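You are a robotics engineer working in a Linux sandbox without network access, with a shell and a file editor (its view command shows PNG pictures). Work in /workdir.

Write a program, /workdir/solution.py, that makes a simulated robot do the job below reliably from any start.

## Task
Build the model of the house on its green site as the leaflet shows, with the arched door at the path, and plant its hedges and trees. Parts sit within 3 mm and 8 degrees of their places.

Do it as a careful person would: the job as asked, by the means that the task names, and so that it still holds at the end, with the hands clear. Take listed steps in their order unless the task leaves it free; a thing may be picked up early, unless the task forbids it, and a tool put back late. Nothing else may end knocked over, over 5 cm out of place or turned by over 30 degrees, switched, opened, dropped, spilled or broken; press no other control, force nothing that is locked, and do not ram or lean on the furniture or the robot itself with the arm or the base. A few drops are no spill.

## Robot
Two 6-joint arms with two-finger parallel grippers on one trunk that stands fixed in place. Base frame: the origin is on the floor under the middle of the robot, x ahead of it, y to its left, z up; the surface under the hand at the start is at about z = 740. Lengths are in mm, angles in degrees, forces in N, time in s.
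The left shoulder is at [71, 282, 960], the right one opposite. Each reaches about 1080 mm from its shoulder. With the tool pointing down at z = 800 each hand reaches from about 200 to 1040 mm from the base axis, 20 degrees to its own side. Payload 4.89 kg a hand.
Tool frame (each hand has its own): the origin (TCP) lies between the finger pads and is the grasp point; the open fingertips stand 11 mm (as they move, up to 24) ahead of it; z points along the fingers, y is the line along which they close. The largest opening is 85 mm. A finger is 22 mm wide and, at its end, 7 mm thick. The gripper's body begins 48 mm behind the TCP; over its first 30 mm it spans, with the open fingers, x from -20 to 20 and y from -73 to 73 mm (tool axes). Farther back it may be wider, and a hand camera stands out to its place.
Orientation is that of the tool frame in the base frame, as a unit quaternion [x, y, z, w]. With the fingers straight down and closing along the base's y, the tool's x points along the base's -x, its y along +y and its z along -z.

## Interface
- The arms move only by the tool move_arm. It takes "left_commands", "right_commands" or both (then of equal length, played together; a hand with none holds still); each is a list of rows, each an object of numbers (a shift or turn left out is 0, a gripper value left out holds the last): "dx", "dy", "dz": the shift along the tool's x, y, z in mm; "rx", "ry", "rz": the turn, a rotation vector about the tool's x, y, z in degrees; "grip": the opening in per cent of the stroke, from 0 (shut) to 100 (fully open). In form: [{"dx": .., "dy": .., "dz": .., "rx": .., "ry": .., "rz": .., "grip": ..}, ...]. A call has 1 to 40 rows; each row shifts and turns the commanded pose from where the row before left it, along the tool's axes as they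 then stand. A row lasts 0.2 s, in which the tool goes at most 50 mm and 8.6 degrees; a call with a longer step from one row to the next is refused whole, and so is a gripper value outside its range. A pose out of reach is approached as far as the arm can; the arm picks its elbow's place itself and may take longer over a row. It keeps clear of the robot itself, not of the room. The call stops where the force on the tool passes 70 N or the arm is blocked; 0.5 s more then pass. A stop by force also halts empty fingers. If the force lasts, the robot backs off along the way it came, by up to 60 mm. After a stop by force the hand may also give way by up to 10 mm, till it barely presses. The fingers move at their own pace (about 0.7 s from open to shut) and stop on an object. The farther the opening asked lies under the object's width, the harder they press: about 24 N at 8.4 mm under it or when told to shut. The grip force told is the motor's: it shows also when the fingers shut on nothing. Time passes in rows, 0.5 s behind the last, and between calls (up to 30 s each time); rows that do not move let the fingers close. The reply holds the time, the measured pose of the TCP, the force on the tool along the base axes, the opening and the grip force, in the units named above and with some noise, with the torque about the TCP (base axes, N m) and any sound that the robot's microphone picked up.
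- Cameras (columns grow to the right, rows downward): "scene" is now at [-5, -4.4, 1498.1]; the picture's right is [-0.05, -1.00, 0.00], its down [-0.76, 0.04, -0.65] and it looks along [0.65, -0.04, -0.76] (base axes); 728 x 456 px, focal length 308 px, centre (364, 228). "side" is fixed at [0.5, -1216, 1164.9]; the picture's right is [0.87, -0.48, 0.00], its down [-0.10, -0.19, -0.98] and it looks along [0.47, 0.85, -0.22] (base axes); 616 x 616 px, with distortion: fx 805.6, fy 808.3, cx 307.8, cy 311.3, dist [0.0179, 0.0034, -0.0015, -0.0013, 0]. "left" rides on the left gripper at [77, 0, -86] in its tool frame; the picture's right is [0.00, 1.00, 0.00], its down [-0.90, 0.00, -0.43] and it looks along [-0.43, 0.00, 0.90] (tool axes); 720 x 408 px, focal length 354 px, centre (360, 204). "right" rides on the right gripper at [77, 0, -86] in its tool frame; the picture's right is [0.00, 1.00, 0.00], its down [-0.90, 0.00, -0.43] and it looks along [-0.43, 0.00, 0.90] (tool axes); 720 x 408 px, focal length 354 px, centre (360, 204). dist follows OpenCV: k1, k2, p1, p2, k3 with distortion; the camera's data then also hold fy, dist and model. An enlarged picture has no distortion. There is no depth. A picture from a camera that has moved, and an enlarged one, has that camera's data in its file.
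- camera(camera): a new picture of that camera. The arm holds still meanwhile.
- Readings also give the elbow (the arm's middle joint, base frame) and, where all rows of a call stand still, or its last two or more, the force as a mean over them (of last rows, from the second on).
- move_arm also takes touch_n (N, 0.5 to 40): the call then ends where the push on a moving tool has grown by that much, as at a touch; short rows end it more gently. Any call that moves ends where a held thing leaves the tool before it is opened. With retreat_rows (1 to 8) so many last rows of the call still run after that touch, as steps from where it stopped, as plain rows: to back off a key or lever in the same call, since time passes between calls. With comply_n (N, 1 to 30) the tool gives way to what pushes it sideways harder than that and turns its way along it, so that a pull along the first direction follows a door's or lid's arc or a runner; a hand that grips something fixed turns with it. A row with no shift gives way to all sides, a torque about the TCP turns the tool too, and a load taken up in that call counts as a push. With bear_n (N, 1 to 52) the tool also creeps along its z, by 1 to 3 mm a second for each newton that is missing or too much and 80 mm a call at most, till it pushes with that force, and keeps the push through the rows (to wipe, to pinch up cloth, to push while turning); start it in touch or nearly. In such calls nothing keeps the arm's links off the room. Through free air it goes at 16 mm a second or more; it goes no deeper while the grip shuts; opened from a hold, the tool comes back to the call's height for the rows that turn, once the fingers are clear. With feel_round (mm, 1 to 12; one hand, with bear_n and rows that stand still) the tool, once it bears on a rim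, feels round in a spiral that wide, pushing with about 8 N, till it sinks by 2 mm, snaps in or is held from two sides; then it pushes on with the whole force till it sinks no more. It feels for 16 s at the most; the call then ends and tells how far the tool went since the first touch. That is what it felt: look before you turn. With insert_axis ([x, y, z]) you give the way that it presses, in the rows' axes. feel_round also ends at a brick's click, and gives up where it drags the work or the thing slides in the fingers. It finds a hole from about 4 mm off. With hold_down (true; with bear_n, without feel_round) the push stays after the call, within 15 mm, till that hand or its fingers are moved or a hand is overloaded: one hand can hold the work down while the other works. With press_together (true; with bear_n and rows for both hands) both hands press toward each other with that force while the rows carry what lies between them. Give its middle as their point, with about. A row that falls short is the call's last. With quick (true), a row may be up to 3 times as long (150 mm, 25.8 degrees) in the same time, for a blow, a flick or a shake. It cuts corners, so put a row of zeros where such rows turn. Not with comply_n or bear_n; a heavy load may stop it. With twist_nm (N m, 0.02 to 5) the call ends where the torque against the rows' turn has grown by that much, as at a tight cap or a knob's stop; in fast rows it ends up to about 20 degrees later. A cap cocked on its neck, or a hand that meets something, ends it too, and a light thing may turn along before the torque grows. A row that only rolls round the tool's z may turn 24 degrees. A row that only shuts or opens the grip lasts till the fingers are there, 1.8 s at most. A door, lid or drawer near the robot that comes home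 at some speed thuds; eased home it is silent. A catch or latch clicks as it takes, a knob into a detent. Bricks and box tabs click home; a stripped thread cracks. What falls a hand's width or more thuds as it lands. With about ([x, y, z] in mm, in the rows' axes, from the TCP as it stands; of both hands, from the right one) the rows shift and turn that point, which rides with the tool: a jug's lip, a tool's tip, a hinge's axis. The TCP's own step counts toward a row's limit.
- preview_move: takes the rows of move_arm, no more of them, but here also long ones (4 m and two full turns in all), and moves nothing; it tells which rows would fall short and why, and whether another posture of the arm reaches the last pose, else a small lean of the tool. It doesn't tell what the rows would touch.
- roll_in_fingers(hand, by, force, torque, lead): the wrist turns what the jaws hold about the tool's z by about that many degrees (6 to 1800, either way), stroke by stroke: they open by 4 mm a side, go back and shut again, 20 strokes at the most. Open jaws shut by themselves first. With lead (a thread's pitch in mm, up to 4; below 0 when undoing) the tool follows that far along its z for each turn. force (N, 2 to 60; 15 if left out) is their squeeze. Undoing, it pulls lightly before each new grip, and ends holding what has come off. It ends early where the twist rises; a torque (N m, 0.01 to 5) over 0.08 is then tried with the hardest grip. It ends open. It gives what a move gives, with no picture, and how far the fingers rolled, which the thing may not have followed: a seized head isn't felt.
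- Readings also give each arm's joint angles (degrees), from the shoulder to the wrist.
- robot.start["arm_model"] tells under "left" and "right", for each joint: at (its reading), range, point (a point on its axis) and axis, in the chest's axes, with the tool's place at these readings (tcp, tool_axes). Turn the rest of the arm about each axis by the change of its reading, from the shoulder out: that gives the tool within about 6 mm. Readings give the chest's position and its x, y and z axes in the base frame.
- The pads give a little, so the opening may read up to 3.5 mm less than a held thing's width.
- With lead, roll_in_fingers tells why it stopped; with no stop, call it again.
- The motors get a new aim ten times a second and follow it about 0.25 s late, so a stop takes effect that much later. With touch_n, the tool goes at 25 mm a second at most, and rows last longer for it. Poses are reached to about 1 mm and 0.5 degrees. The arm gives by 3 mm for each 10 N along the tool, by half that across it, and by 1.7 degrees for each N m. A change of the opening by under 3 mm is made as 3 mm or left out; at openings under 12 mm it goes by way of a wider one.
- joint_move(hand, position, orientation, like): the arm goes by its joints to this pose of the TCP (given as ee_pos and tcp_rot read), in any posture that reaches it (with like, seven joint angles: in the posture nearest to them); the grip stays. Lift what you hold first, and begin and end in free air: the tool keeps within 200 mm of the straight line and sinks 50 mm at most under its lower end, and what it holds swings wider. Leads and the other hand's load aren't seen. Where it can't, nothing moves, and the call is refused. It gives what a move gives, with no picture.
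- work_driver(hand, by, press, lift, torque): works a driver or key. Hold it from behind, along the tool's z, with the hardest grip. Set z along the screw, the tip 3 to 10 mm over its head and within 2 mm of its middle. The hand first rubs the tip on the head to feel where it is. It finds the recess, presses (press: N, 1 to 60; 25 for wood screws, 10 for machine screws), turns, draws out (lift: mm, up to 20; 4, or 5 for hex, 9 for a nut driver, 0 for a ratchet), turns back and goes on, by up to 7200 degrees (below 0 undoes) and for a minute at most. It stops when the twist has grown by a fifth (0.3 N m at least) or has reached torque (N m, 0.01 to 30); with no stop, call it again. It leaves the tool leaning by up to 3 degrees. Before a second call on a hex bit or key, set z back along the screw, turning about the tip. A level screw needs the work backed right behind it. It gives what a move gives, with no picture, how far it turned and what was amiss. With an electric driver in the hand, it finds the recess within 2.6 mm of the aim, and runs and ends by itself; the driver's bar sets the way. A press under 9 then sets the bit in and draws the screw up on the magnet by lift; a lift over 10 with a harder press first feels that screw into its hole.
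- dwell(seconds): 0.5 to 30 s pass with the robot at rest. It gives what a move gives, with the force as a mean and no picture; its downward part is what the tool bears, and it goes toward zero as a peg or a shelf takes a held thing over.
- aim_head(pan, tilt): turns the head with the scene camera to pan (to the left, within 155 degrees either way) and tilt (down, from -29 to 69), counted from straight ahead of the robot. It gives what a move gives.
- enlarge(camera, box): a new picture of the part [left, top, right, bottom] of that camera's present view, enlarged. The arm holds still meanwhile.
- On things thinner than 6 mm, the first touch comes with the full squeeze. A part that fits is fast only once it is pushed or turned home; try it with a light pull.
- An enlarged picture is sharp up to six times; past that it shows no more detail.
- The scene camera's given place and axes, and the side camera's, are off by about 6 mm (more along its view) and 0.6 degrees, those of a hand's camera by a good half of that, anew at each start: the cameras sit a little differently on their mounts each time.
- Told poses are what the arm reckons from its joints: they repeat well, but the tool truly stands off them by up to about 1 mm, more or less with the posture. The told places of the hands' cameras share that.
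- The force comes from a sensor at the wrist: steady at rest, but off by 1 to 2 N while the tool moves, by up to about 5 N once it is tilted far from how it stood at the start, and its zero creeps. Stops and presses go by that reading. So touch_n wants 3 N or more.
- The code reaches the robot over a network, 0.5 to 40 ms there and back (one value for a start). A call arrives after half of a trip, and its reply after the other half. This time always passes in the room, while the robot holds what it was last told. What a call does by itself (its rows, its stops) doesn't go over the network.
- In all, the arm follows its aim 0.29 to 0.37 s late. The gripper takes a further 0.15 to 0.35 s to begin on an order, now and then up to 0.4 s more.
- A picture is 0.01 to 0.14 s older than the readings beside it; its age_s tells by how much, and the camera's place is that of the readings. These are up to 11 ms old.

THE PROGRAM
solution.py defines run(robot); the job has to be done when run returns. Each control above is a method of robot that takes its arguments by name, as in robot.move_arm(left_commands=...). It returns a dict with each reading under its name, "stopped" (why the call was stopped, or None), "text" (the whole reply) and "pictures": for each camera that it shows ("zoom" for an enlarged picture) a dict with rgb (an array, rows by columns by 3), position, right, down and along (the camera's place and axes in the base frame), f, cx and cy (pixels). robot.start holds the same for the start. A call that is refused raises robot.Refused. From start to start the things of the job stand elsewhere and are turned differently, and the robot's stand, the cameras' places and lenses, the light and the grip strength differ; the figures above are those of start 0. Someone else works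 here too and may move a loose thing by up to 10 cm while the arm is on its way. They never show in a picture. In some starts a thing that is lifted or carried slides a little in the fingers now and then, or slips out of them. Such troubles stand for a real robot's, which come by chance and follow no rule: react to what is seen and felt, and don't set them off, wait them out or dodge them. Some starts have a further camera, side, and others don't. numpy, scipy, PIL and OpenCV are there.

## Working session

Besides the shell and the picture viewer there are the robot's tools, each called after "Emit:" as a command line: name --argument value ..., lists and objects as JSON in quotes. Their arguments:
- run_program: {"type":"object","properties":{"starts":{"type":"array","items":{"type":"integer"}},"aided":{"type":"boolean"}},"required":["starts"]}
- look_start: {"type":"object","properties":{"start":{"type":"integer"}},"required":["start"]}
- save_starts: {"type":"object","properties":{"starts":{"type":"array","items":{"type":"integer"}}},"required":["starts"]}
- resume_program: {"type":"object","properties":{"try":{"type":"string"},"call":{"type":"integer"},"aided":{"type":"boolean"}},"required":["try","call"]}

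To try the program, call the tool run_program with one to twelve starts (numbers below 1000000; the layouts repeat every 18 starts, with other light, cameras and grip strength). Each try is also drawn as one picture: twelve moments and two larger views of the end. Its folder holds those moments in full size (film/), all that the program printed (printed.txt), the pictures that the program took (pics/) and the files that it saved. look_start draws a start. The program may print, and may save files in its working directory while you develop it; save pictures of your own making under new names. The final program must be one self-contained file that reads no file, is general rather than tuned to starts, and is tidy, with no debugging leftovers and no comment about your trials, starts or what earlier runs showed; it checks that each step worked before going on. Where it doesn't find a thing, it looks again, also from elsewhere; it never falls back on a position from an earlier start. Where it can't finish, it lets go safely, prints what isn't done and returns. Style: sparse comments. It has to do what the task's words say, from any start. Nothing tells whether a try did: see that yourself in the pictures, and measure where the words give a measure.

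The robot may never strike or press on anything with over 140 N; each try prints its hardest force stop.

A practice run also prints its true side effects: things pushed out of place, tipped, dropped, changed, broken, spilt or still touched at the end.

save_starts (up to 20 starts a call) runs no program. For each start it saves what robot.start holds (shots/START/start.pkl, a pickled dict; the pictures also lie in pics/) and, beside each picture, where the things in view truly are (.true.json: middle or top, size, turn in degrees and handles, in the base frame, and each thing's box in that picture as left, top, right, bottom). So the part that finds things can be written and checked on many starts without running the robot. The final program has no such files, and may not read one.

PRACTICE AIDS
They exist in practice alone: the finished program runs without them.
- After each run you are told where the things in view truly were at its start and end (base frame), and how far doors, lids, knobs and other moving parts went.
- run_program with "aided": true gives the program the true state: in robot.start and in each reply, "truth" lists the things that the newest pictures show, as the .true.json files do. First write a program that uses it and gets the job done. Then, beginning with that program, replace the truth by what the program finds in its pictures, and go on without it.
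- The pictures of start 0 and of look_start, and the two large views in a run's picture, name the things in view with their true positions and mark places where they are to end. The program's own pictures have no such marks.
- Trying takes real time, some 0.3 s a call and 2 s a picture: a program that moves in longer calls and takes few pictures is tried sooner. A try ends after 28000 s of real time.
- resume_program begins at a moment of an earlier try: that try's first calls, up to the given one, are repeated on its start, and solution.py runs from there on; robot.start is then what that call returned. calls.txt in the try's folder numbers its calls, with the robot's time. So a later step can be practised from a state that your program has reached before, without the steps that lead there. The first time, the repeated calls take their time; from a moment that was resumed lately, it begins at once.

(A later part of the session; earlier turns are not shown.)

```bash
cd /workdir; cat src/f_bench.py
```

```text
# ---------------------------------------------------------------- the bench: what is where

TABLE_HEIGHT = 740
SURE = 0.7
LEEWAY = 25  # under a carried part, which may slide in the fingers


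class Bench:
    """The robot's picture of the table, and its ways to bring that up to date."""

    def __init__(self, robot):
        self.robot = robot
        self.arms = [Arm(robot, 'left'), Arm(robot, 'right')]
        self.head = Eye(robot)
        self.eyes = {arm: Eye(robot, arm) for arm in self.arms}
        self.site = Part(SITE, np.eye(4))
        self.tray = Body(tray_shape(), parent=self.site)
        self.table = Body(Shape().solid(corners((-450, 550), (-900, 900), (TABLE - 30, TABLE))), parent=self.site)
        self.easel = Part(EASEL, np.eye(4))
        self.parts, self.lost, self.mistakes = [], [], []

    def at(self, *point):
        return apply(self.site.T, point)

    def things(self, but=None):
        return [body for body in (self.site, self.tray, self.table, self.easel, *self.parts) if body is not but]

    def covers(self):
        return [body for arm in self.arms for body in arm.bodies(3.0)]

    def other(self, arm):
        return self.arms[arm is self.arms[0]]

    def travel(self, arm, goal):
        """Takes the hand and its load to a pose, no higher than it must to pass over everything."""
        shapes = [(gripper(round(arm.width)), np.eye(4))]
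        if arm.load:
            shapes += [(arm.load.shape, inv(arm.hold))]
        bodies, start = self.things(arm.load) + self.other(arm).bodies()[-2:], arm.aim
        need = min(LEEWAY if arm.load else 16, 3 + gap(start, goal)[0] / 3 + gap(start, goal)[1])

        def least(poses, limit):
            return min(clearance(shape, T @ offset, bodies, limit) for T in poses for shape, offset in shapes)

        def legs(route):
            """The poses of each leg of a route from the start, if the arm can follow it."""
            out, joints = [], arm.joints
            with suppress(Trouble):
                for A, B in zip([start] + route, route):
                    poses, joints = arm.way(A, joints, B, 20)
                    out.append([A] + poses)
                return out

        def climbs(T, top, ways):
            """Ways up from T, first straight and then aside, that bring the hand no closer to things than need be."""
            rise = max(0, top - T[2, 3])
            for straight, aside in ways:
                low, high = shift(0, 0, min(rise, straight)) @ T, shift(aside + rise * Z) @ T
                stages = (T, low, least([T], 5) - 1), (low, high, least([low], need + 1) - 1)
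                if all(least(line(A, B, 15), limit) >= limit for A, B, limit in stages) and legs([high]):
                    yield [low, high]

        upward = [(330, 0 * X)]
        aslant = [(straight, apply(turn(Z, yaw), 110 * X)) for straight in (60, 0) for yaw in range(0, 360, 45)]
        for ways, top in itertools.product((upward, upward + aslant), min(start[2, 3], goal[2, 3]) + np.arange(0, 330, 15)):
            ups, downs = ([way for way in climbs(T, top, ways) if least(way[1:], need) >= need] for T in (start, goal))
            for up, down in itertools.product(ups[:5], downs[:5]):
                route = up + down[::-1] + [goal]
                if (poses := legs(route)) and least(poses[2], need) >= need:
                    return arm.go(*route, step=35 if arm.load else 45)
        raise Trouble('there is no free way')

    def park(self, arm):
        """Takes a hand to the side, from where its camera watches the site."""
        if gap(arm.aim, arm.home)[0] > 5:
            self.travel(arm, arm.home)
        if arm.width < 80 and not arm.load:
            arm.grip(85)

    def register(self, views):
        """Lines the pictures up with the site."""
        for view, (scale, reaches) in itertools.product(views, ((1.0, (4, 2.5)), (2.6, (2.5,)))):
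            small = view.near(view.ground(view.size / 2, self.at(0, 0, 0)[2]), scale)
            fit([(small, self.site), (small, self.tray)], {view.slack: view.play}, self.things(), reaches)
        return views

    def views_of(self, point, width, arm=None, own=True):
        """Close pictures of a point from the head, from the parked hand and from the working hand."""
        covers, views = self.covers(), []
        for eye in [self.head] + [self.eyes[a] for a in self.arms if a is not arm]:
            if eye.view.inside(eye.view.project(point), 10):
                views.append(eye.closeup(point, width, covers))
        if arm and own:
            views.append(self.eyes[arm].whole(covers))
        return self.register(views)

    def find_site(self):
        """Narrows the head's view down to the site, and gives the last close picture."""
        pan, tilt_down = self.robot.start['head pan, tilt']
        floor, deviations = TABLE_HEIGHT + BOARD - TABLE, (20, 20, 3, 0.5, 0.5, 5)

        def likely(view):
            poses = search(view, SITE, [-Z], floor, (), lambda points: np.hypot(*points.T[:2]) < 1200, 6)
            return [site for _, site in settled(SITE, poses, [view], (), deviations)[:2]]

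        for aside in (0, 25, -25):
            if aside:
                self.robot.aim_head(pan=pan + aside, tilt=tilt_down)
            whole = self.head.whole(self.covers())
            for hint in [site.middle for site in likely(whole)] + [whole.ground(whole.size / 2, floor)]:
                for site in likely(self.head.closeup(hint, 900, whole.covers)):
                    near = self.head.closeup(site.middle, 560, whole.covers)
                    match, site = settled(SITE, [site.T, site.T @ SITE.twins[0]], [near], (), deviations)[0]
                    if match.quality > SURE:
                        self.site.T = placed(turn(Z, heading(site.T[:3, 0])), site.T[:3, 3])
                        return near
        raise Trouble('the site is not to be seen')

    def find_easel(self):
        view = self.head.closeup(self.at(170, 0, 80), 900, self.covers())
        poses = search(view, EASEL, [-Z], self.at(0, 0, TABLE)[2], (), lambda p: apply(inv(self.site.T), p)[:, 0] > 90, 5)
        guess = self.site.T @ shift(100, 0, TABLE)
        poses += [slide(view, Body(EASEL.shape, guess @ turn(Z, a)), 120) for a in range(-15, 16, 5)]
        match, easel = settled(EASEL, poses, [view], [self.site], (30, 30, 1, 0.5, 0.5, 8))[0]
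        self.easel.T = easel.T if match.edges > 0.6 else guess

    def sight(self, view):
        """Moves a picture's camera freely till the site fits; tells what share of its edges do."""
        told, tried = view.slack.anchor, []
        view.slack.T, view.slack.anchor = told, None
        for T in (told, self.site.T @ inv(slide(view, self.site, 35)) @ told):
            view.slack.T = T
            for scale, reaches in ((0.5, (6, 4, 2.5)), (2.6, (4, 2.5))):
                result = fit([(view.near(self.site.middle, scale), self.site)], {view.slack: (10, 10, 15, 2, 2, 2)}, (), reaches)
            tried.append((result.share(), view.slack.T))
        (share, view.slack.T), view.slack.anchor = max(tried, key=lambda pair: pair[0]), told
        return share

    def calibrate(self):
        """Finds the site, and how each camera truly sits, from views of the site from many sides."""
        for arm in self.arms:
            arm.go(shift(0, 0, max(0, arm.home[2, 3] - arm.aim[2, 3])) @ arm.aim, arm.home)
        views = [self.find_site()]
        self.find_easel()
        for arm in self.arms:
            for yaw, pitch in ((-90, 32), (-20, 48), (-20, 12), (60, 25)):
                poses = (looking_at(self.site.middle, 310, (s * yaw - 50 + 50 * s) * arm.outward, pitch) for s in np.linspace(1, 0, 11))
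                pose = next((T for T in poses if arm.reaches(T) and clearance(gripper(85), T, self.things(), 20) >= 20), None)
                if pose is not None:
                    self.travel(arm, pose)
                    views.append(self.eyes[arm].whole(self.covers()))
            arm.home = looking_at(self.at(-20, 0, 40), 620, -72 * arm.outward, 58)
            self.park(arm)
            self.other(arm).beside = [Body(gripper(85), arm.home)]
        for _ in range(2):
            shares = [self.sight(view) for view in views]
            good = [view for view, share in zip(views, shares) if share > 0.85 * max(shares)]
            free = {self.site: (20, 20, 20, 0.02, 0.02, 3), **{view.slack: view.play / 2 for view in good}}
            free.update({view.mount: (4, 4, 6, 0.5, 0.5, 0.5) for view in good})
            fit([(view, self.site) for view in good], free, (), (2.5, 2.5))
        for eye in (self.head, *self.eyes.values()):
            tones = []
            for view in (view for view in good if view.mount is eye.mount):
                uv, paints = view.skin(self.site)
                tones.append(view.sample(view.tones, uv[paints == 'white']))
            if not tones:
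                raise Trouble('a camera does not show the site')
            eye.mount.white = np.median(np.vstack(tones), 0)[:2]
        pairs = [(view, body) for view in self.overview() for body in (self.site, self.tray)]
        fit(pairs, {self.head.mount: (4, 4, 6, 0.5, 0.5, 0.5)}, self.things(), (5, 3, 2.5))
        for eye in self.eyes.values():
            view = eye.closeup(self.site.middle, 620, self.covers())
            self.sight(view)
            self.register([view])
            eye.parked = inv(view.slack.anchor) @ view.slack.T

    def overview(self):
        return [self.head.closeup(self.at(-115, y, 0), 620, self.covers()) for y in (290, 0, -310)]

    def slots(self, kind):
        """The poses of a kind in the stands and racks."""
        if kind.foot:
            spots = [(x, y, -19, a) for x, y, length in STANDS if length == kind.foot[0] for a in (-90, 90)[:3 - kind.order]]
        else:
            spots = [(x, y, -18.2, 0) for x, y in (COLUMN_HOLES if kind is COLUMN else RACK_HOLES)] * (not kind.order)
        return [self.site.T @ shift(x, y, z) @ turn(Z, a) for x, y, z, a in spots]

    def doubt(self, part, others):
        """How unlikely a pose is because the part would stick in other things or float, or was seen there in error before."""
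        kind = part.kind
        socketed = any(min(kind.miss(part.T, T)[0], gap(part.T, T)[0]) < 5 for T in self.slots(kind))
        parts = [body for body in others if body in self.parts and not (socketed and {kind, body.kind} & {CANOPY, ROOF})]
        free = 0 if socketed else clearance(part.shape, part.T, others, 25)
        known = sum(other.kind is kind and max(kind.miss(other.T, part.T)) < 15 for other in self.mistakes)
        stuck = min(0.3, sum(overlap(part, other) for other in parts))
        return stuck + 0.02 * max(0, -free - 2) + 0.015 * max(0, free - 4) + 0.1 * known

    def on_table(self, points):
        x, y, _ = apply(inv(self.site.T), points).T
        behind = apply(inv(self.easel.T), points)
        return (np.abs(x + 60) < 320) & (np.abs(y) < 640) & ((behind[:, 0] < 30) | (np.abs(behind[:, 1]) > 215))

    def look_for(self, kind, views, searched, region, ways, bar):
        """Takes note of the missing parts of a kind that the pictures show well enough; ways lists sets of directions down."""
        others, floor, cells = self.things(), self.at(0, 0, BOARD)[2], 64 // len(searched)
        poses = [T for T in self.slots(kind) if region(T[None, :3, 3])]
        poses += [leaning(kind, T, views, others) for T in poses if kind.foot]
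        for view, downs in itertools.product(searched, ways):
            if downs is kind.any_way:
                found = [lined_up(Body(kind.shape, T), view, views) for T in search(view, kind, downs, floor, others, region, 25, cells)]
                poses += [T for _, T in sorted(found, key=lambda pair: -pair[0])[:8]]
            else:
                poses += search(view, kind, downs, floor, others, region, 2 + cells // 3, cells)
        poses = [kind.nearest(part.T, np.eye(4)) for _, part in settled(kind, poses, views, others, doubt=self.doubt)]
        pairs = settled(kind, distinct(kind.shape, poses, 5, 8), views, others, doubt=self.doubt)
        pairs[:2] = [shaken(*pair, views, others, self.doubt) for pair in pairs[:2]]
        for match, part in sorted(pairs, key=lambda pair: -pair[0].evidence):
            if self.missing(kind) and match.quality > bar - 0.1 and self.doubt(part, self.things()) < 0.2:
                match, part = best_twin(match, part, views, self.things(), self.doubt)
                if match.quality > bar and match.edges > SURE:
                    self.parts.append(part)

    def missing(self, kind):
        return sum(step[0] is kind for step in LEAFLET) - sum(part.kind is kind for part in self.parts)

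    def covered(self, part):
        """Whether the part is built in, under others."""
        return False

    def fill_in(self, views):
        """Looks for all the missing parts: first in the stands and sockets, then anywhere on the table."""
        kinds = sorted(dict.fromkeys(step[0] for step in LEAFLET), key=lambda kind: -kind.shape.radius)
        slots = [Part(kind, T) for kind in kinds for T in self.slots(kind)]
        for x in sorted({round(part.T[0, 3]) for part in slots}):
            row = [pair for part in slots if round(part.T[0, 3]) == x and self.missing(part.kind)
                   for pair in settled(part.kind, [part.T], views, self.things(), (0.5, 0.5, 0.3, 1, 1, 0.3))]
            for match, part in sorted(row, key=lambda pair: -pair[0].quality):
                if self.missing(part.kind) and match.quality - self.doubt(part, self.things()) > SURE + 0.06:
                    self.parts.append(part)
        for usual, kind in itertools.product((True, False), kinds):
            if self.missing(kind):
                self.look_for(kind, views, views, self.on_table, [kind.rests[:2] if usual else kind.rests], SURE + (0.12 if usual else 0.05))

    def survey(self, hands):
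        """Looks over the table for the parts that are not known or no longer where they were."""
        for arm in self.arms:
            self.park(arm)
        views = self.overview()
        for arm in self.arms if hands else ():
            for x, y in ((-130, 40), (-90, 320)):
                self.travel(arm, looking_at(self.at(x, y * arm.outward, BOARD), 400, 0, 20))
                views.append(self.eyes[arm].whole(self.covers()))
            self.park(arm)
        self.register(views)
        known = list(self.parts)
        self.fill_in(views)
        for part in [part for part in known if not self.covered(part)]:
            match = settled(part.kind, [part.T], views, self.things(part), (1, 1, 1, 1, 1, 1))[0][0]
            if match.length > 60 and match.quality < SURE - 0.08:
                self.lose(part)
        if any(part not in self.parts for part in known):
            self.fill_in(views)

    def lose(self, part):
        self.parts.remove(part)
        self.lost.append(part)

    def hunt(self, kind, point):
        """Looks from several sides for a part that may lie any way up near a point."""
        point = np.r_[point[:2], self.at(0, 0, 0)[2]]
        for arm in self.arms:
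            self.park(arm)
        views = self.views_of(point, 480)
        arm = min(self.arms, key=lambda arm: strain(arm, shift(point)))
        for choices in ([(0, 8), (0, 20), (0, 35)], [(yaw * arm.outward, 35) for yaw in (-90, 90, -45)]):
            pose = next((T for T in (looking_at(point, 380, *choice) for choice in choices) if arm.reaches(T, self.things())), None)
            if pose is not None:
                self.travel(arm, pose)
                views += self.register([self.eyes[arm].whole(self.covers())])
        self.park(arm)

        def nearby(points):
            return np.linalg.norm((points - point)[:, :2], axis=1) < 190
        self.look_for(kind, views, views[:1] + views[-2:], nearby, [kind.rests], SURE + 0.16)
        if self.missing(kind):
            self.look_for(kind, views, views[:1] + views[-2:], nearby, [kind.rests, kind.any_way], SURE + 0.02)

    def inspect(self, part, arm):
        """Measures a loose part from close by, and follows it if it has been moved a little."""
        kind, others = part.kind, self.things(part)
        views = self.views_of(part.middle, 330, arm)
        poses = [part.T] + [slide(view, part, within, others) for view in (views[0], views[-1]) for within in (14, 110)]
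        for by in (2, 1000):
            pairs = settled(kind, distinct(part.shape, poses, by, 5), views, others, (4, 4, 4, 5, 5, 5), self.doubt)
            poses = [fitted.T for _, fitted in pairs]
        fallen = kind in (LONG_SLATTED, SHORT_SLATTED) and pairs[0][1].T[2, 2] < 0.95
        match, best = pairs[0] if fallen else best_twin(*pairs[0], views, others, self.doubt)
        if match.quality < SURE + (-0.04 if np.linalg.norm(best.middle - part.middle) < 5 else 0.06):
            self.lose(part)
            raise Trouble('it is not where it was')
        if fallen and upside_down(best, views + [self.eyes[arm].closeup(best.middle, 170, self.covers())], others):
            best.T = best.T @ kind.twins[0]
        part.T = kind.nearest(best.T, part.T)

    def measure(self, part, poses, frame, deviations, support, views):
        """Fits a part, and what it is to stand on, to close pictures; the first of the poses is the likeliest."""
        others, tried = self.things(part), []
        for T in poses:
            body = Body(part.shape, T)
            for scale, reaches in ((1.0, (3,)), (2.6, (4, 2.5))):
                fit([(view.near(body.middle, scale), body) for view in views], {body: stiff(body, frame, deviations)}, others, reaches)
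            tried.append((hits(body, views, others) - 0.45, body.T))
        most = max(len(found) for found, _ in tried)
        _, T = max(tried, key=lambda pair: pair[0].sum() / most - min(0.03, apart(part.shape, pair[1], poses[0]) / 150))
        part.T = part.kind.nearest(T, poses[0])
        free = {part: stiff(part, frame, deviations), **{view.slack: view.play for view in views}}
        if support is not self.site:
            free[support] = (1.5, 1.5, 0.7, 0.3, 0.3, 1)
        for reaches in ((4,), (2.5,)):
            pairs = [(view.near(part.middle, 2.6), body) for view in views for body in {part, self.site, support}]
            fit(pairs, free, self.things(), reaches)
        return Match(part, views, others)

    def measure_load(self, arm, support, hoped=(), bar=0.55):
        """Finds out how the part sits in the fingers; tells whether the pictures show that clearly enough."""
        part = arm.load
        part.T = arm.pose @ inv(arm.hold)
        views = self.views_of(apply(part.T, Z * 15), 300, arm)
        rolls, deviations = ((0,), (3, 0.8, 3, 0.5, 3, 0.5)) if part.kind.order else ((-4, 0, 4), (3, 0.8, 3, 3, 3, 3))
        moved = slipped(views, part, arm.pose, rolls, self.things(part))
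        poses = [part.T, *hoped, *moved] + (trunk_ways(moved[0], views, self.things(part)) if part.kind is ROUND_TREE else [])
        clear = self.measure(part, poses, arm.pose, deviations, support, views).edges > bar
        if clear:
            arm.hold = inv(part.T) @ arm.pose
        part.T = arm.pose @ inv(arm.hold)
        return clear

    def check_load(self, arm, support):
        if not self.measure_load(arm, support):
            raise Trouble('it cannot be made out in the hand')
```

```bash
cd /workdir; cat src/g_build.py
```

```text
# ---------------------------------------------------------------- building

def step_of(kind):
    return [step[0] for step in LEAFLET].index(kind)


def socket(number):
    """The place of a step's part on its support."""
    kind, _, (x, y, z, yaw) = LEAFLET[number]
    return shift(x, y, z - kind.depth) @ turn(Z, yaw)


def proud(part, place):
    """By how much the highest corner of the part's foot stands over its place."""
    return apply(inv(place) @ part.T, part.shape.hull[part.shape.hull[:, 2] == 0])[:, 2].max()


class Builder(Bench):
    def __init__(self, robot):
        super().__init__(robot)
        self.placed = {}  # leaflet step: part
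        self.tried = []  # the arms and holds that were used in vain on the present step

    def done(self, number):
        return self.placed.get(number) in self.parts

    def support(self, kind):
        return self.placed.get(kind and step_of(kind), self.site)

    def place(self, number, ideal=False):
        """Where the part of a step goes: on its support as that stands, or as that should stand."""
        under = LEAFLET[number][1]
        return (self.place(step_of(under), True) if under and ideal else self.support(under).T) @ socket(number)

    def slots(self, kind):
        numbers = [n for n, step in enumerate(LEAFLET) if step[0] is kind]
        on_site = [self.place(n) for n in numbers if not LEAFLET[n][1] and all(self.done(m) for m in range(min(n, 14)))]
        return super().slots(kind) + on_site + [part.T @ socket(n) for n in numbers for part in self.parts if part.kind is LEAFLET[n][1]]

    def over(self, part):
        raised = shift(0, 0, 14) @ part.T
        return [other for other in self.parts if other is not part and clearance(part.shape, raised, [other], 0) < -1.5]

    def covered(self, part):
        built = self.placed.values()
        return part in built and any(other in built or other.kind in (CANOPY, ROOF) for other in self.over(part))

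    def blind(self, arm, part, hold, width, T):
        """How many of the three cameras would not see the foot of the part, held with the tool at T."""
        body = Body(part.shape, T @ inv(hold))
        covers, foot = self.things(part) + [Body(gripper(width, 3.0), T)], apply(body.T, [Z * 8])
        eyes = [self.head.view.eye, apply(self.other(arm).home, CAMERA[:3, 3])]
        own = hidden(foot, apply(T, CAMERA[:3, 3]), covers + [body], 9)[0]
        return int(own) + sum(int(hidden(foot, eye, covers)[0]) for eye in eyes)

    def source(self, part, T):
        def stale(arm, hold, width, T):
            return 2 * sum(arm is other and max(gap(hold, old)) < 20 for other, old in self.tried) ** 2
        return Spot(part.kind, T, self.things(part), (10, 16, 24), stale)

    def target(self, part, goal):
        def unseen(arm, hold, width, T):
            return 2 * max(0, self.blind(arm, part, hold, width, shift(0, 0, 35) @ T) - 1) ** 2
        return Spot(part.kind, goal, self.things(part), (8,), unseen)

    def pass_on(self, giver, hold, width, part, offers, spare=5.5):
        points = [self.at(x, y, z) for z in range(30, 230, 20) for x in (-120, -40, -180) for y in (230, -250, 0, 330, -350)]
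        return relay(giver, hold, width, offers, part.kind, np.array(points), self.things(part), spare)

    def plan(self, part, goal):
        """How to take the part up: in a grip that suits the goal or else one from which the other hand can take it."""
        start, end = self.source(part, part.T), self.target(part, goal)
        if plan := direct_plan(self.arms, start, end):
            return plan
        offers = {arm: end.plans(self.other(arm), -X) for arm in self.arms}
        plans = [plan for arm in self.arms for plan in start.plans(arm, 3 * arm.aim[:3, 0])]
        plans.sort(key=lambda plan: plan.cost + min([offer.cost for offer in offers[plan.arm]] + [100]))
        relayed = (plan for plan in plans if self.pass_on(plan.arm, plan.grip.T, plan.grip.width, part, offers[plan.arm]))
        return next(itertools.chain(relayed, plans), None)

    def touch_for(self, part, move):
        """An arm and its tool pose, with the shut fingers on top of the part, from which it can follow a move."""
        bodies, shut = self.things(part), gripper(0)
        arms, tops = sorted(self.arms, key=lambda arm: strain(arm, part.T)), []
        for offset in sorted(corners(range(-30, 31, 6), range(-30, 31, 6), (0,)), key=np.linalg.norm):
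            points = part.middle + offset + np.arange(60, -20, -0.5)[:, None] * Z
            tops += list(points[hidden(points, points[0] + Z * 1e5, [part], 0)][:1])
        tops = [top for top in tops if part.kind.order or top[2] > np.max(tops, 0)[2] - 1]
        for lean, top, yaw in itertools.product((0, 15, -15, 30, -30, 45, -45), tops, range(0, 360, 30)):
            T = backed(shift(top) @ turn(Z, yaw) @ turn(Y, lean) @ DOWN, tip(0))
            poses = [shift(move * s + Z * z) @ T for s in (0, 0.33, 0.67, 1) for z in (0, 30)]
            if all(clearance(shut, P, bodies, 2) >= 2 for P in poses):
                if arm := next((arm for arm in arms if all(arm.reaches(P, bodies) for P in poses[::7])), None):
                    return arm, T

    def way_out(self, part):
        """The best level move that takes a hemmed-in part to where it can be gripped."""
        bodies, raised, options = self.things(part), shift(0, 0, 3) @ part.T, []
        least = clearance(part.shape, raised, bodies, 1) - 0.6
        for yaw in range(0, 360, 30):
            way = apply(turn(Z, yaw), X)
            for far in range(6, 127, 6):
                if clearance(part.shape, shift(way * far) @ raised, bodies, 1) < least or not self.on_table(part.middle + way[None] * (far + 100)):
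                    break
                if far in (18, 30, 48, 78, 126):
                    T = shift(way * far) @ part.T
                    costs = [plan.cost for arm in self.arms for plan in self.source(part, T).plans(arm, 0 * X, 1)]
                    options.append((min(costs + [120 - far / 2]) + far / 3 + 30 * topples(part.shape, T, bodies), way * far))
        return [move for _, move in sorted(options, key=lambda option: option[0])]

    def pull_free(self, part):
        """Draws a part that cannot be gripped where it lies to a better place, under the shut fingertips."""
        for move in self.way_out(part)[:6]:
            if found := self.touch_for(part, move):
                arm, T = found
                self.park(self.other(arm))
                arm.grip(0)
                self.travel(arm, shift(0, 0, 25) @ T)
                if arm.feel(shift(0, 0, -6) @ T, 4, 3):
                    end = shift(move) @ arm.aim
                    arm.send([arm.aim] * 3 + line(arm.aim, end, 3) + [end] * 2, bear_n=7, insert_axis=(-T[2, :3]).tolist())
                    arm.aim, part.T = arm.pose, shift(move) @ part.T
                arm.send(line(arm.aim, shift(0, 0, 30) @ arm.aim, 5))
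                break
        self.lose(part)
        raise HemmedIn('there is no room to grip it')

    def approach(self, plan):
        arm, above = plan.arm, backed(plan.stance.T)
        wide = 85 if clearance(gripper(85), above, self.things(), 6) >= 6 else plan.stance.opening
        if abs(arm.width - wide) > 3:
            arm.grip(wide)
        self.travel(arm, above)

    def grasp(self, plan, part):
        plan.arm.grip(plan.stance.opening)
        self.travel(plan.arm, backed(plan.stance.T))
        self.close_in(plan, part)

    def close_in(self, plan, part):
        """Goes straight to the grip and shuts the fingers; close to the ground, they feel for that first."""
        arm, (_, T, opening) = plan.arm, plan.stance
        ground = [self.site, self.tray, self.table]
        sink = next((d for d in np.arange(0, 3.6, 0.25) if clearance(gripper(opening), backed(T, -d), ground, 0.1) < 0.1), None)
        if sink is not None:
            touched = arm.feel(backed(T, -sink - 3), 5, 3)
            T, short = (backed(arm.pose, sink), (inv(T) @ arm.pose)[2, 3] < sink - 3.5) if touched else (T, False)
        else:
            touched = arm.feel(T, 6)
            T, short = (backed(arm.pose, 1), gap(arm.pose, T)[0] > 4) if touched else (T, False)
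        if not short:
            arm.send(line(arm.aim, T, 4), 1)
            arm.grip(0)
        if short or not -5 < arm.width - plan.grip.width < 2.5:
            arm.grip(opening)
            arm.send(line(arm.aim, backed(plan.stance.T), 8), 1)
            raise Trouble('the fingers met something' if short else 'the grip missed')
        arm.load, arm.hold, part.T = part, plan.grip.T, arm.pose @ inv(plan.grip.T)

    def stand_up(self, part):
        """Takes the top edge of a leaning wall between the open fingers, pushes it upright and grips it; gives the arm."""
        if not part.kind.foot or part.T[2, 2] < 0.7:
            return None
        top, bodies, width = part.shape.bounds[1] * Z, self.things(part), part.kind.foot[1]
        upright = placed(align(part.T[:3, 2], Z) @ part.T, part.T[:3, 3])
        arms, opening = sorted(self.arms, key=lambda arm: strain(arm, part.T)), width + 16
        for deep, arm, yaw in itertools.product((9, 6, 4, 3), arms, (0, 180)):
            hold = backed(shift(top - 16 * Z) @ turn(Z, yaw) @ DOWN, tip(width))
            T = upright @ hold
            start = backed(placed(T, apply(part.T, top) - deep * Z), tip(opening))
            end = placed(T, np.r_[T[:2, 3], start[2, 3]])
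            if all(clearance(gripper(opening), P, bodies, 1) >= 1 and arm.reaches(P, bodies) for P in (start, *line(start, end, 10), T)):
                self.park(self.other(arm))
                arm.grip(opening)
                self.travel(arm, backed(start, 30))
                if arm.feel(start, 4, 3) or arm.feel(end, 10, 3):
                    raise Trouble('the fingers met something')
                self.close_in(Plan(0, arm, Grip(hold, width, 0, None), Stance(0, T, opening)), part)
                return arm

    def take(self, part, goal):
        """Grips the part, once a look from close by bears out where it lies; gives the arm."""
        arm = None
        for _ in range(6):
            if not (plan := self.plan(part, goal)):
                return self.stand_up(part) or self.pull_free(part)
            if plan.arm is arm and not moved and max(gap(arm.aim, backed(plan.stance.T))) < 20:
                self.tried.append((arm, plan.grip.T))
                self.grasp(plan, part)
                return arm
            arm, before = plan.arm, part.T
            self.park(self.other(arm))
            self.approach(plan)
            self.inspect(part, arm)
            moved = max(part.kind.miss(before, part.T)) > 20
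        raise Trouble('it does not keep still')

    def pick(self, part, goal):
        arm = self.take(part, goal)
        for slot in self.slots(part.kind):
            T = placed(part.kind.nearest(slot, part.T), np.r_[slot[:2, 3], part.T[2, 3]]) @ arm.hold
            if gap(part.T, slot)[0] < 5 < gap(T, arm.aim)[1] < 35 and clearance(gripper(round(arm.width)), T, self.things(part), 1) >= 1:
                arm.send(line(arm.aim, T, 2, 2), 1, touch_n=14)  # drawn out aslant, it would wedge in its socket
        arm.send(line(arm.aim, shift(0, 0, 35) @ arm.aim, 5), 1)
        return arm

    def hand_over(self, giver, goal):
        """Lets the other hand take the part in a grip that suits the goal."""
        part, taker, width = giver.load, self.other(giver), round(giver.width)
        offers = self.target(part, goal).plans(taker, -X)
        for _ in range(3):
            plan = self.pass_on(giver, giver.hold, width, part, offers) or self.pass_on(giver, giver.hold, width, part, offers, 3.5)
            if not plan:
                raise Trouble('it sits badly in the fingers')
            shown = plan.stance.T @ inv(plan.grip.T)
            self.travel(giver, shown @ giver.hold)
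            self.check_load(giver, self.site)
            if max(gap(part.T, shown)) < 5:
                break
        self.approach(plan._replace(stance=plan.stance._replace(T=part.T @ plan.grip.T)))
        self.check_load(giver, self.site)
        self.grasp(plan._replace(stance=plan.stance._replace(T=part.T @ plan.grip.T)), part)
        self.release(giver, min(85, width + 12))
        self.park(giver)
        return taker

    def put_down(self, arm):
        """Lays the held part on a free spot, turned toward a way in which it rests as far as the hand allows, and lets go."""
        part, bodies, width, held = arm.load, self.things(arm.load), round(arm.width), placed(arm.load.T, (0, 0, 0))
        swings = [min((twist(align(apply(held @ S, rest), -Z)) for S in part.kind.alike), key=np.linalg.norm) for rest in part.kind.rests]
        choices = sorted(itertools.product((1, 0.8, 0.6, 0.4), swings), key=lambda pair: (1 - pair[0]) * np.linalg.norm(pair[1]))
        turns = [untwist(share * swing) @ held for share, swing in choices]
        turns = [R for R in turns if tilt(R @ arm.hold) < 52][:3] + [held]
        points = [self.at(x, y, BOARD) for x in range(-190, 60, 30) for y in range(-360, 420, 30)]
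        for R, point in itertools.product(turns, sorted(points, key=lambda p: np.linalg.norm(p - part.middle))):
            hull = apply(R, part.shape.hull)
            T = placed(R, point - np.r_[hull[:, :2].mean(0), hull[:, 2].min() - 2])
            if clearance(part.shape, T, [body for body in bodies if body is not self.tray], 12) >= 12 and clearance(part.shape, T, bodies, 1) >= 1:
                if room(T @ arm.hold, width, min(85, width + 16), bodies) > 1 and arm.reaches(backed(T @ arm.hold), bodies):
                    self.travel(arm, shift(0, 0, 30) @ T @ arm.hold)
                    break
        arm.feel(shift(0, 0, self.at(0, 0, TABLE)[2] - arm.aim[2, 3]) @ arm.aim, 4, 3)
        self.release(arm, min(85, width + 16))
        self.lose(part)

    def headroom(self, part, goal, support):
        """How high over its place the part is clear of everything."""
        bodies = [body for body in self.things(part) if body is not support]
        tight = [z for z in range(120) if clearance(part.shape, shift(0, 0, z) @ goal, bodies, 2.5) < 2.5]
        return max(tight + [part.kind.depth])

    def ease_in(self, arm, goal, headroom):
        """Sets a square foot in corner first, so that the rim of its socket lines it up."""
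        kind, bodies = arm.load.kind, self.things(arm.load)
        length, width = kind.foot
        between_walls = headroom > 30
        pitch = 2 if between_walls else np.degrees(np.arcsin(8 / length))
        roll = np.degrees(np.arctan(1.3 / width))
        if between_walls:
            stages = [(-4, -0.3, -2.2, pitch, roll), (1.6, -0.3, -2.2, pitch, roll), (2.2, -0.3, 1.3, pitch, roll),
                      (3.5, 0, 0.9, pitch, 0), (5.5, 0, 0.25, 0, 0)]
        else:
            stages = [(-4, -3, -2.2, pitch, roll), (1.6, -3, -2.2, pitch, roll), (2.2, -3, 1.3, pitch, roll),
                      (4.8, -3, 0.9, pitch, 0), (4.8, 1.3, 0.25, pitch, 0), (5.5, 0.9, 0.25, 0, 0)]

        def merit(choice):
            poses = [goal @ corner_first(kind, *choice, *stage) for stage in stages]
            hand = min(clearance(gripper(round(arm.width) + 2), T @ arm.hold, bodies, 4) for T in poses[1:5])
            outward = (apply(goal, Y * choice[1]) - goal[:3, 3]) @ unit(goal[:3, 3] - self.site.T[:3, 3])
            return 10 * all(arm.reaches(T @ arm.hold) for T in poses) + hand + outward + choice[0] * arm.hold[0, 3] / 50
        end, side = max(itertools.product((-1, 1), repeat=2), key=merit)
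        poses = [corner_first(kind, end, side, *stage) for stage in stages]
        if between_walls:
            top = headroom - 2 - kind.depth
            entry = [(-5, -2.5, 4), (3, -2.5, 4), (3, 1.5, 4), (9, 1.3, 0), (16, 0, 0)]
            poses[:0] = [shift(0, 0, top) @ corner_first(kind, end, side, deep, along, 0, lean, 0) for deep, along, lean in entry]
        for pose in poses:
            T = goal @ pose @ arm.hold
            if not arm.send(line(arm.aim, T, 4, 1.5) + [T], touch_n=14):
                return False
        return True

    def drop_in(self, arm, goal):
        """Lowers a chamfered foot into its hole, trying round about where it stands on the rim."""
        depth = arm.load.kind.depth
        ring = [r * np.array([np.cos(t), np.sin(t), 0]) for r, n in ((0, 1), (1.7, 4)) for t in np.arange(n) * 2 * np.pi / n]
        for offset in ring:
            T = shift(offset) @ goal @ arm.hold
            over = shift(0, 0, depth + 3) @ T
            if offset.any():
                arm.send(line(arm.aim, shift(0, 0, 4) @ arm.aim, 4))
            if arm.send(line(arm.aim, over, 5, 2) + [over] * 2, touch_n=10):
                arm.feel(shift(0, 0, 1) @ T, 7, 2)
            if arm.pose[2, 3] - T[2, 3] < depth - 3:
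                return True
        return False

    def hover(self, arm, place, support):
        """Holds the part, freshly measured, over its place; gives the arm that has it by then, and its stance there."""
        part, facing_way, shown = arm.load, -X, False
        for _ in range(8):
            stance = self.target(part, place()).stance(arm, arm.hold, round(arm.width), 45, facing_way)
            if not stance:
                arm, facing_way, shown = self.hand_over(arm, place()), -X, False
                continue
            over = shift(0, 0, self.headroom(part, place(), support) + LEEWAY) @ stance.T
            if not shown and not part.kind.order:
                raised = (shift(0, 0, z) @ over for z in range(0, 130, 25))
                T = min(raised, key=lambda T: max(1, self.blind(arm, part, arm.hold, round(arm.width), T)) + 3 * (not arm.reaches(T)))
            else:
                T = over
            self.travel(arm, T)
            before, facing_way, shown = part.T, 10 * arm.aim[:3, 0], True
            self.check_load(arm, support)
            if max(gap(T, over)) < 1 and max(part.kind.miss(part.T, before)) < 5:
                return arm, stance
        raise Trouble('it does not keep still in the fingers')

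    def deliver(self, arm, place, support, ideal):
        """Sets the held part in at a place and lets go once it is seen to be home."""
        part, kind = arm.load, arm.load.kind
        for _ in range(4):
            arm, stance = self.hover(arm, place, support)
            headroom = self.headroom(part, place(), support)
            goal, final = (kind.nearest(T, part.T) for T in (place(), ideal))
            if self.ease_in(arm, goal, headroom) if kind.foot else self.drop_in(arm, goal):
                arm.feel(shift(0, 0, -1.5) @ placed(final, np.r_[final[:2, 3], goal[2, 3]]) @ arm.hold, 8, 1.5)
                self.measure_load(arm, support, [goal], 0.8)
                if proud(part, place()) < 2.2:
                    arm.send([shift(0, 0, 1.5) @ arm.aim], 1)  # takes the push off, lest the opening fingers drag the part
                    self.release(arm, stance.opening)
                    return arm
            arm.send(line(arm.aim, shift(0, 0, headroom + LEEWAY) @ arm.aim, 5))
        raise Trouble('it does not go in')

    def release(self, arm, opening):
        arm.grip(opening)
        arm.load = None
        arm.send(line(arm.aim, backed(arm.aim), 8), 1)

    def askew(self, number, views):
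        """By how many degrees a wall leans in its groove."""
        part = self.placed[number]
        place = part.kind.nearest(self.place(number), part.T)
        poses = [place @ turn(X, lean) for lean in (0, -6, 6)]
        self.measure(part, poses, place, (1, 0.5, 0.5, 4, 1, 1), self.support(LEAFLET[number][1]), views)
        return abs(angle(part.T[:3, 1], Z) - 90)

    def straighten(self, number):
        part = self.placed[number]
        plan = direct_plan(self.arms, self.source(part, part.T), self.target(part, self.place(number)))
        if not plan:
            raise Trouble('a leaning wall is out of reach')
        self.approach(plan)
        self.grasp(plan, part)
        upright = part.kind.nearest(self.place(number), part.T) @ plan.arm.hold
        plan.arm.send(line(plan.arm.aim, upright, 2, 1.5), 2, touch_n=14)
        self.release(plan.arm, plan.grip.width + 8)

    def true_up(self, number, cover):
        """Stands up the walls under a floor or roof that were pushed aslant as their neighbours went in."""
        walls = [n for n, step in enumerate(LEAFLET[:number]) if step[0].foot and step[1] is LEAFLET[number][1]]
        for tolerance in (3.5, 3.5, 4.5, 5.5):
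            for arm in self.arms:
                self.park(arm)
            views = self.views_of(self.place(number)[:3, 3] - 25 * Z, 320)
            lean, worst = max((self.askew(n, views), n) for n in walls)
            if lean < tolerance:
                return
            if self.covered(self.placed[worst]):
                self.put_down(self.pick(cover, self.place(number)))
                break
            self.straighten(worst)
        raise Trouble('a wall under it leans')

    def loose_parts(self, kind):
        return [part for part in self.parts if part.kind is kind and part not in self.placed.values()]

    def find(self, kind):
        """Makes sure that a loose part of the kind is known, looking ever more widely."""
        if not self.loose_parts(kind):
            self.survey(True)
        for x, y in itertools.product((-150, 60), (0, 240, -240, 480, -480)):
            if not self.loose_parts(kind):
                self.hunt(kind, self.at(x, y, 0))
        if not self.loose_parts(kind):
            raise Unseen('it is not to be seen')

    def seated(self, number, part, arm=None, within=2.5):
        """Measures a part that stands about at its place; tells whether it sits right."""
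        kind, under, _ = LEAFLET[number]
        views, poses = self.views_of(part.middle, 300, arm), [kind.nearest(self.place(number), part.T), part.T]
        if self.measure(part, poses, part.T, (1.5, 1.5, 1, 2, 2, 2), self.support(under), views).edges < SURE - 0.05:
            self.lose(part)
            raise Trouble('it is not seen at its place')
        far, turned = kind.miss(part.T, self.place(number, True))
        return far < within and turned < 6 and proud(part, self.place(number)) < 3.5

    def clear_off(self, part):
        """Lays aside what stands on a floor or roof that has to be set again."""
        for other in sorted(self.over(part), key=lambda other: -other.middle[2]):
            if any(step[:2] == (other.kind, part.kind) for step in LEAFLET):
                self.put_down(self.pick(other, other.T))
                self.follow_up()

    def carry_out(self, number):
        kind, under, _ = LEAFLET[number]
        support, ideal = self.support(under), self.place(number, True)
        self.find(kind)
        if under and self.tried and not self.seated(step_of(under), support, within=3.2):
            del self.placed[step_of(under)]
            raise Trouble('what it stands on has been shifted')
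        part = min(self.loose_parts(kind), key=lambda part: np.linalg.norm(part.middle - ideal[:3, 3]))
        if max(kind.miss(part.T, ideal)) > 8 or not self.seated(number, part):
            if kind in (CANOPY, ROOF):
                self.clear_off(part)
                self.true_up(number, part)
            arm = self.deliver(self.pick(part, ideal), lambda: self.place(number), support, ideal)
            if not self.seated(number, part, arm):
                raise Trouble('it does not sit right')
        part.T = kind.nearest(part.T, ideal)
        self.placed[number], self.tried = part, []

    def free(self, arm):
        """Lays down what the hand holds and lifts it clear."""
        if arm.load:
            self.put_down(arm)
        if gap(arm.aim, arm.home)[0] > 5 and arm.aim[2, 3] < self.at(0, 0, 160)[2]:
            arm.feel(shift(0, 0, 50) @ arm.aim, 20, 5)

    def recover(self):
        """Frees the hands and finds out where things are now."""
        for arm in self.arms:
            self.free(arm)
        self.follow_up()
        self.survey(False)
        self.follow_up()

    def follow_up(self):
        """Looks for each lost part near where it was last known to be."""
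        while self.lost:
            part = self.lost.pop()
            if self.missing(part.kind):
                self.hunt(part.kind, part.middle)
            if self.missing(part.kind):
                self.mistakes.append(part)

    def assemble(self):
        tries, upset = Counter(), False
        while todo := [number for number in range(len(LEAFLET)) if not self.done(number)]:
            try:
                if upset:
                    self.recover()
                    upset = False
                    continue
                self.carry_out(todo[0])
                if len(todo) == 1:
                    self.recover()
            except Trouble as trouble:
                print(f'{LEAFLET[todo[0]][0].name}: {trouble}')
                if isinstance(trouble, Dropped):
                    self.lose(trouble.part)
                tries[todo[0]], upset = tries[todo[0]] + trouble.weight, True
                if tries[todo[0]] > 8:
                    raise


def run(robot):
    builder = Builder(robot)
    try:
        builder.calibrate()
        builder.survey(True)
        builder.assemble()
    except (Trouble, robot.Refused) as trouble:
        print('Stopped:', trouble)
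        for arm in builder.arms:
            with suppress(Trouble, robot.Refused):
                builder.free(arm)
                builder.park(arm)
    left = [step[0].name for number, step in enumerate(LEAFLET) if not builder.done(number)]
    print('Not in place: ' + ', '.join(left) if left else 'The house is built and planted.')
```

```bash
cd /workdir; cat hreg.py; cat hset.py; grep -n "505/96\|506/387\|29/430" h0.txt h1.txt
```

```text
import os; os.environ['OMP_NUM_THREADS']=os.environ['OPENBLAS_NUM_THREADS']='1'
from dev import *
cv2.setNumThreads(1)
H=pickle.load(open('hset.pkl','rb'))
K={k.name:k for k in globals().values() if isinstance(k,Kind)}
known={'029_start18001':[-126.6,33.4,6],'029_start54004':[8.6,242,14.5],'028_start4101':[19.4,242.6,13.9],'028_start12989':[-261.2,412.8,0.9]}
known.update({'031_start503':[-78,356,5],'031_start504':[49,20,33]})
H=[h for h in H if not (h[0]=='031_start503' and h[1]>60) and not (h[0]=='031_start504' and h[1]>190)]
cases=[h for h in H if not h[4]]+[h for h in H if h[4] and h[0] in known and h[1]<390 and not (h[0].endswith('54004') and h[1]>230)]+[h for h in H if h[4] and h[0]=='026_start29']
sel=sys.argv[3:] 
for run,n,end,name,miss,pos,tl in cases[int(sys.argv[1])::int(sys.argv[2])]:
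    if sel and not any(s in f'{run}/{n}/{name}' for s in sel): continue
    try:
        b=skip(run,n); f=b.robot
        last=max(i for i in f.files if i<=end and 'zoom' not in f.files[i]); pic=list(f.R[last]['pictures'].values())[0]
        eye,al=np.array(pic['position']),np.array(pic['along']); point=eye+al*(b.at(0,0,0)[2]-eye[2])/al[2]
        kind=K[name]; before=list(b.parts); t=time.time(); b.hunt(kind,point)
        new=[p for p in b.parts if p not in before]; want=np.array(pos or known.get(run,[0,0,0]),float)
        loc=lambda p:apply(inv(b.site.T),p)
        rng=np.linalg.norm((loc(point)-want)[:2])
        print(run[:3],run[9:],n,name,'was','miss' if miss else tl,f'range {rng:.0f} {time.time()-t:.0f}s ->',[(int(np.linalg.norm(loc(p.middle)-want)),round(tilt(p.T@DOWN))) for p in new],flush=True)
    except Exception as e: print(run,n,'ERR',repr(e)[:80],flush=True)
import re,glob,pickle
out=[]
for run in sorted(glob.glob('runs/02[3-9]*')+glob.glob('runs/031*')):
    try: L=open(run+'/log.txt').read().split('\n')
    except: continue
    hs=sorted(int(f.split('/')[-1].split('_')[0]) for f in glob.glob(run+'/o/*_hunt.pkl'))
    seen=0
    for l in L:
        m=re.match(r'\[(\d+)\] HUNT \S+ (.*?) missing (\d)(.*)',l)
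        if m:
            n=int(m[1]); h=[x for x in hs if x<n]
            if not h: continue
            pos=re.search(r'array\(\[(.*?)\]\), (\d+)',m[4])
            out.append((run[5:],h[-1],n,m[2],int(m[3]),[float(x) for x in pos[1].split(',')] if pos else None,int(pos[2]) if pos else None))
pickle.dump(out,open('hset.pkl','wb'))
from collections import Counter
print(len(out),Counter((o[0],o[3]) for o in out if o[4]).most_common())
print([(o[0][:3]+'/'+o[0][9:],o[1],o[3]) for o in out if not o[4]])
```

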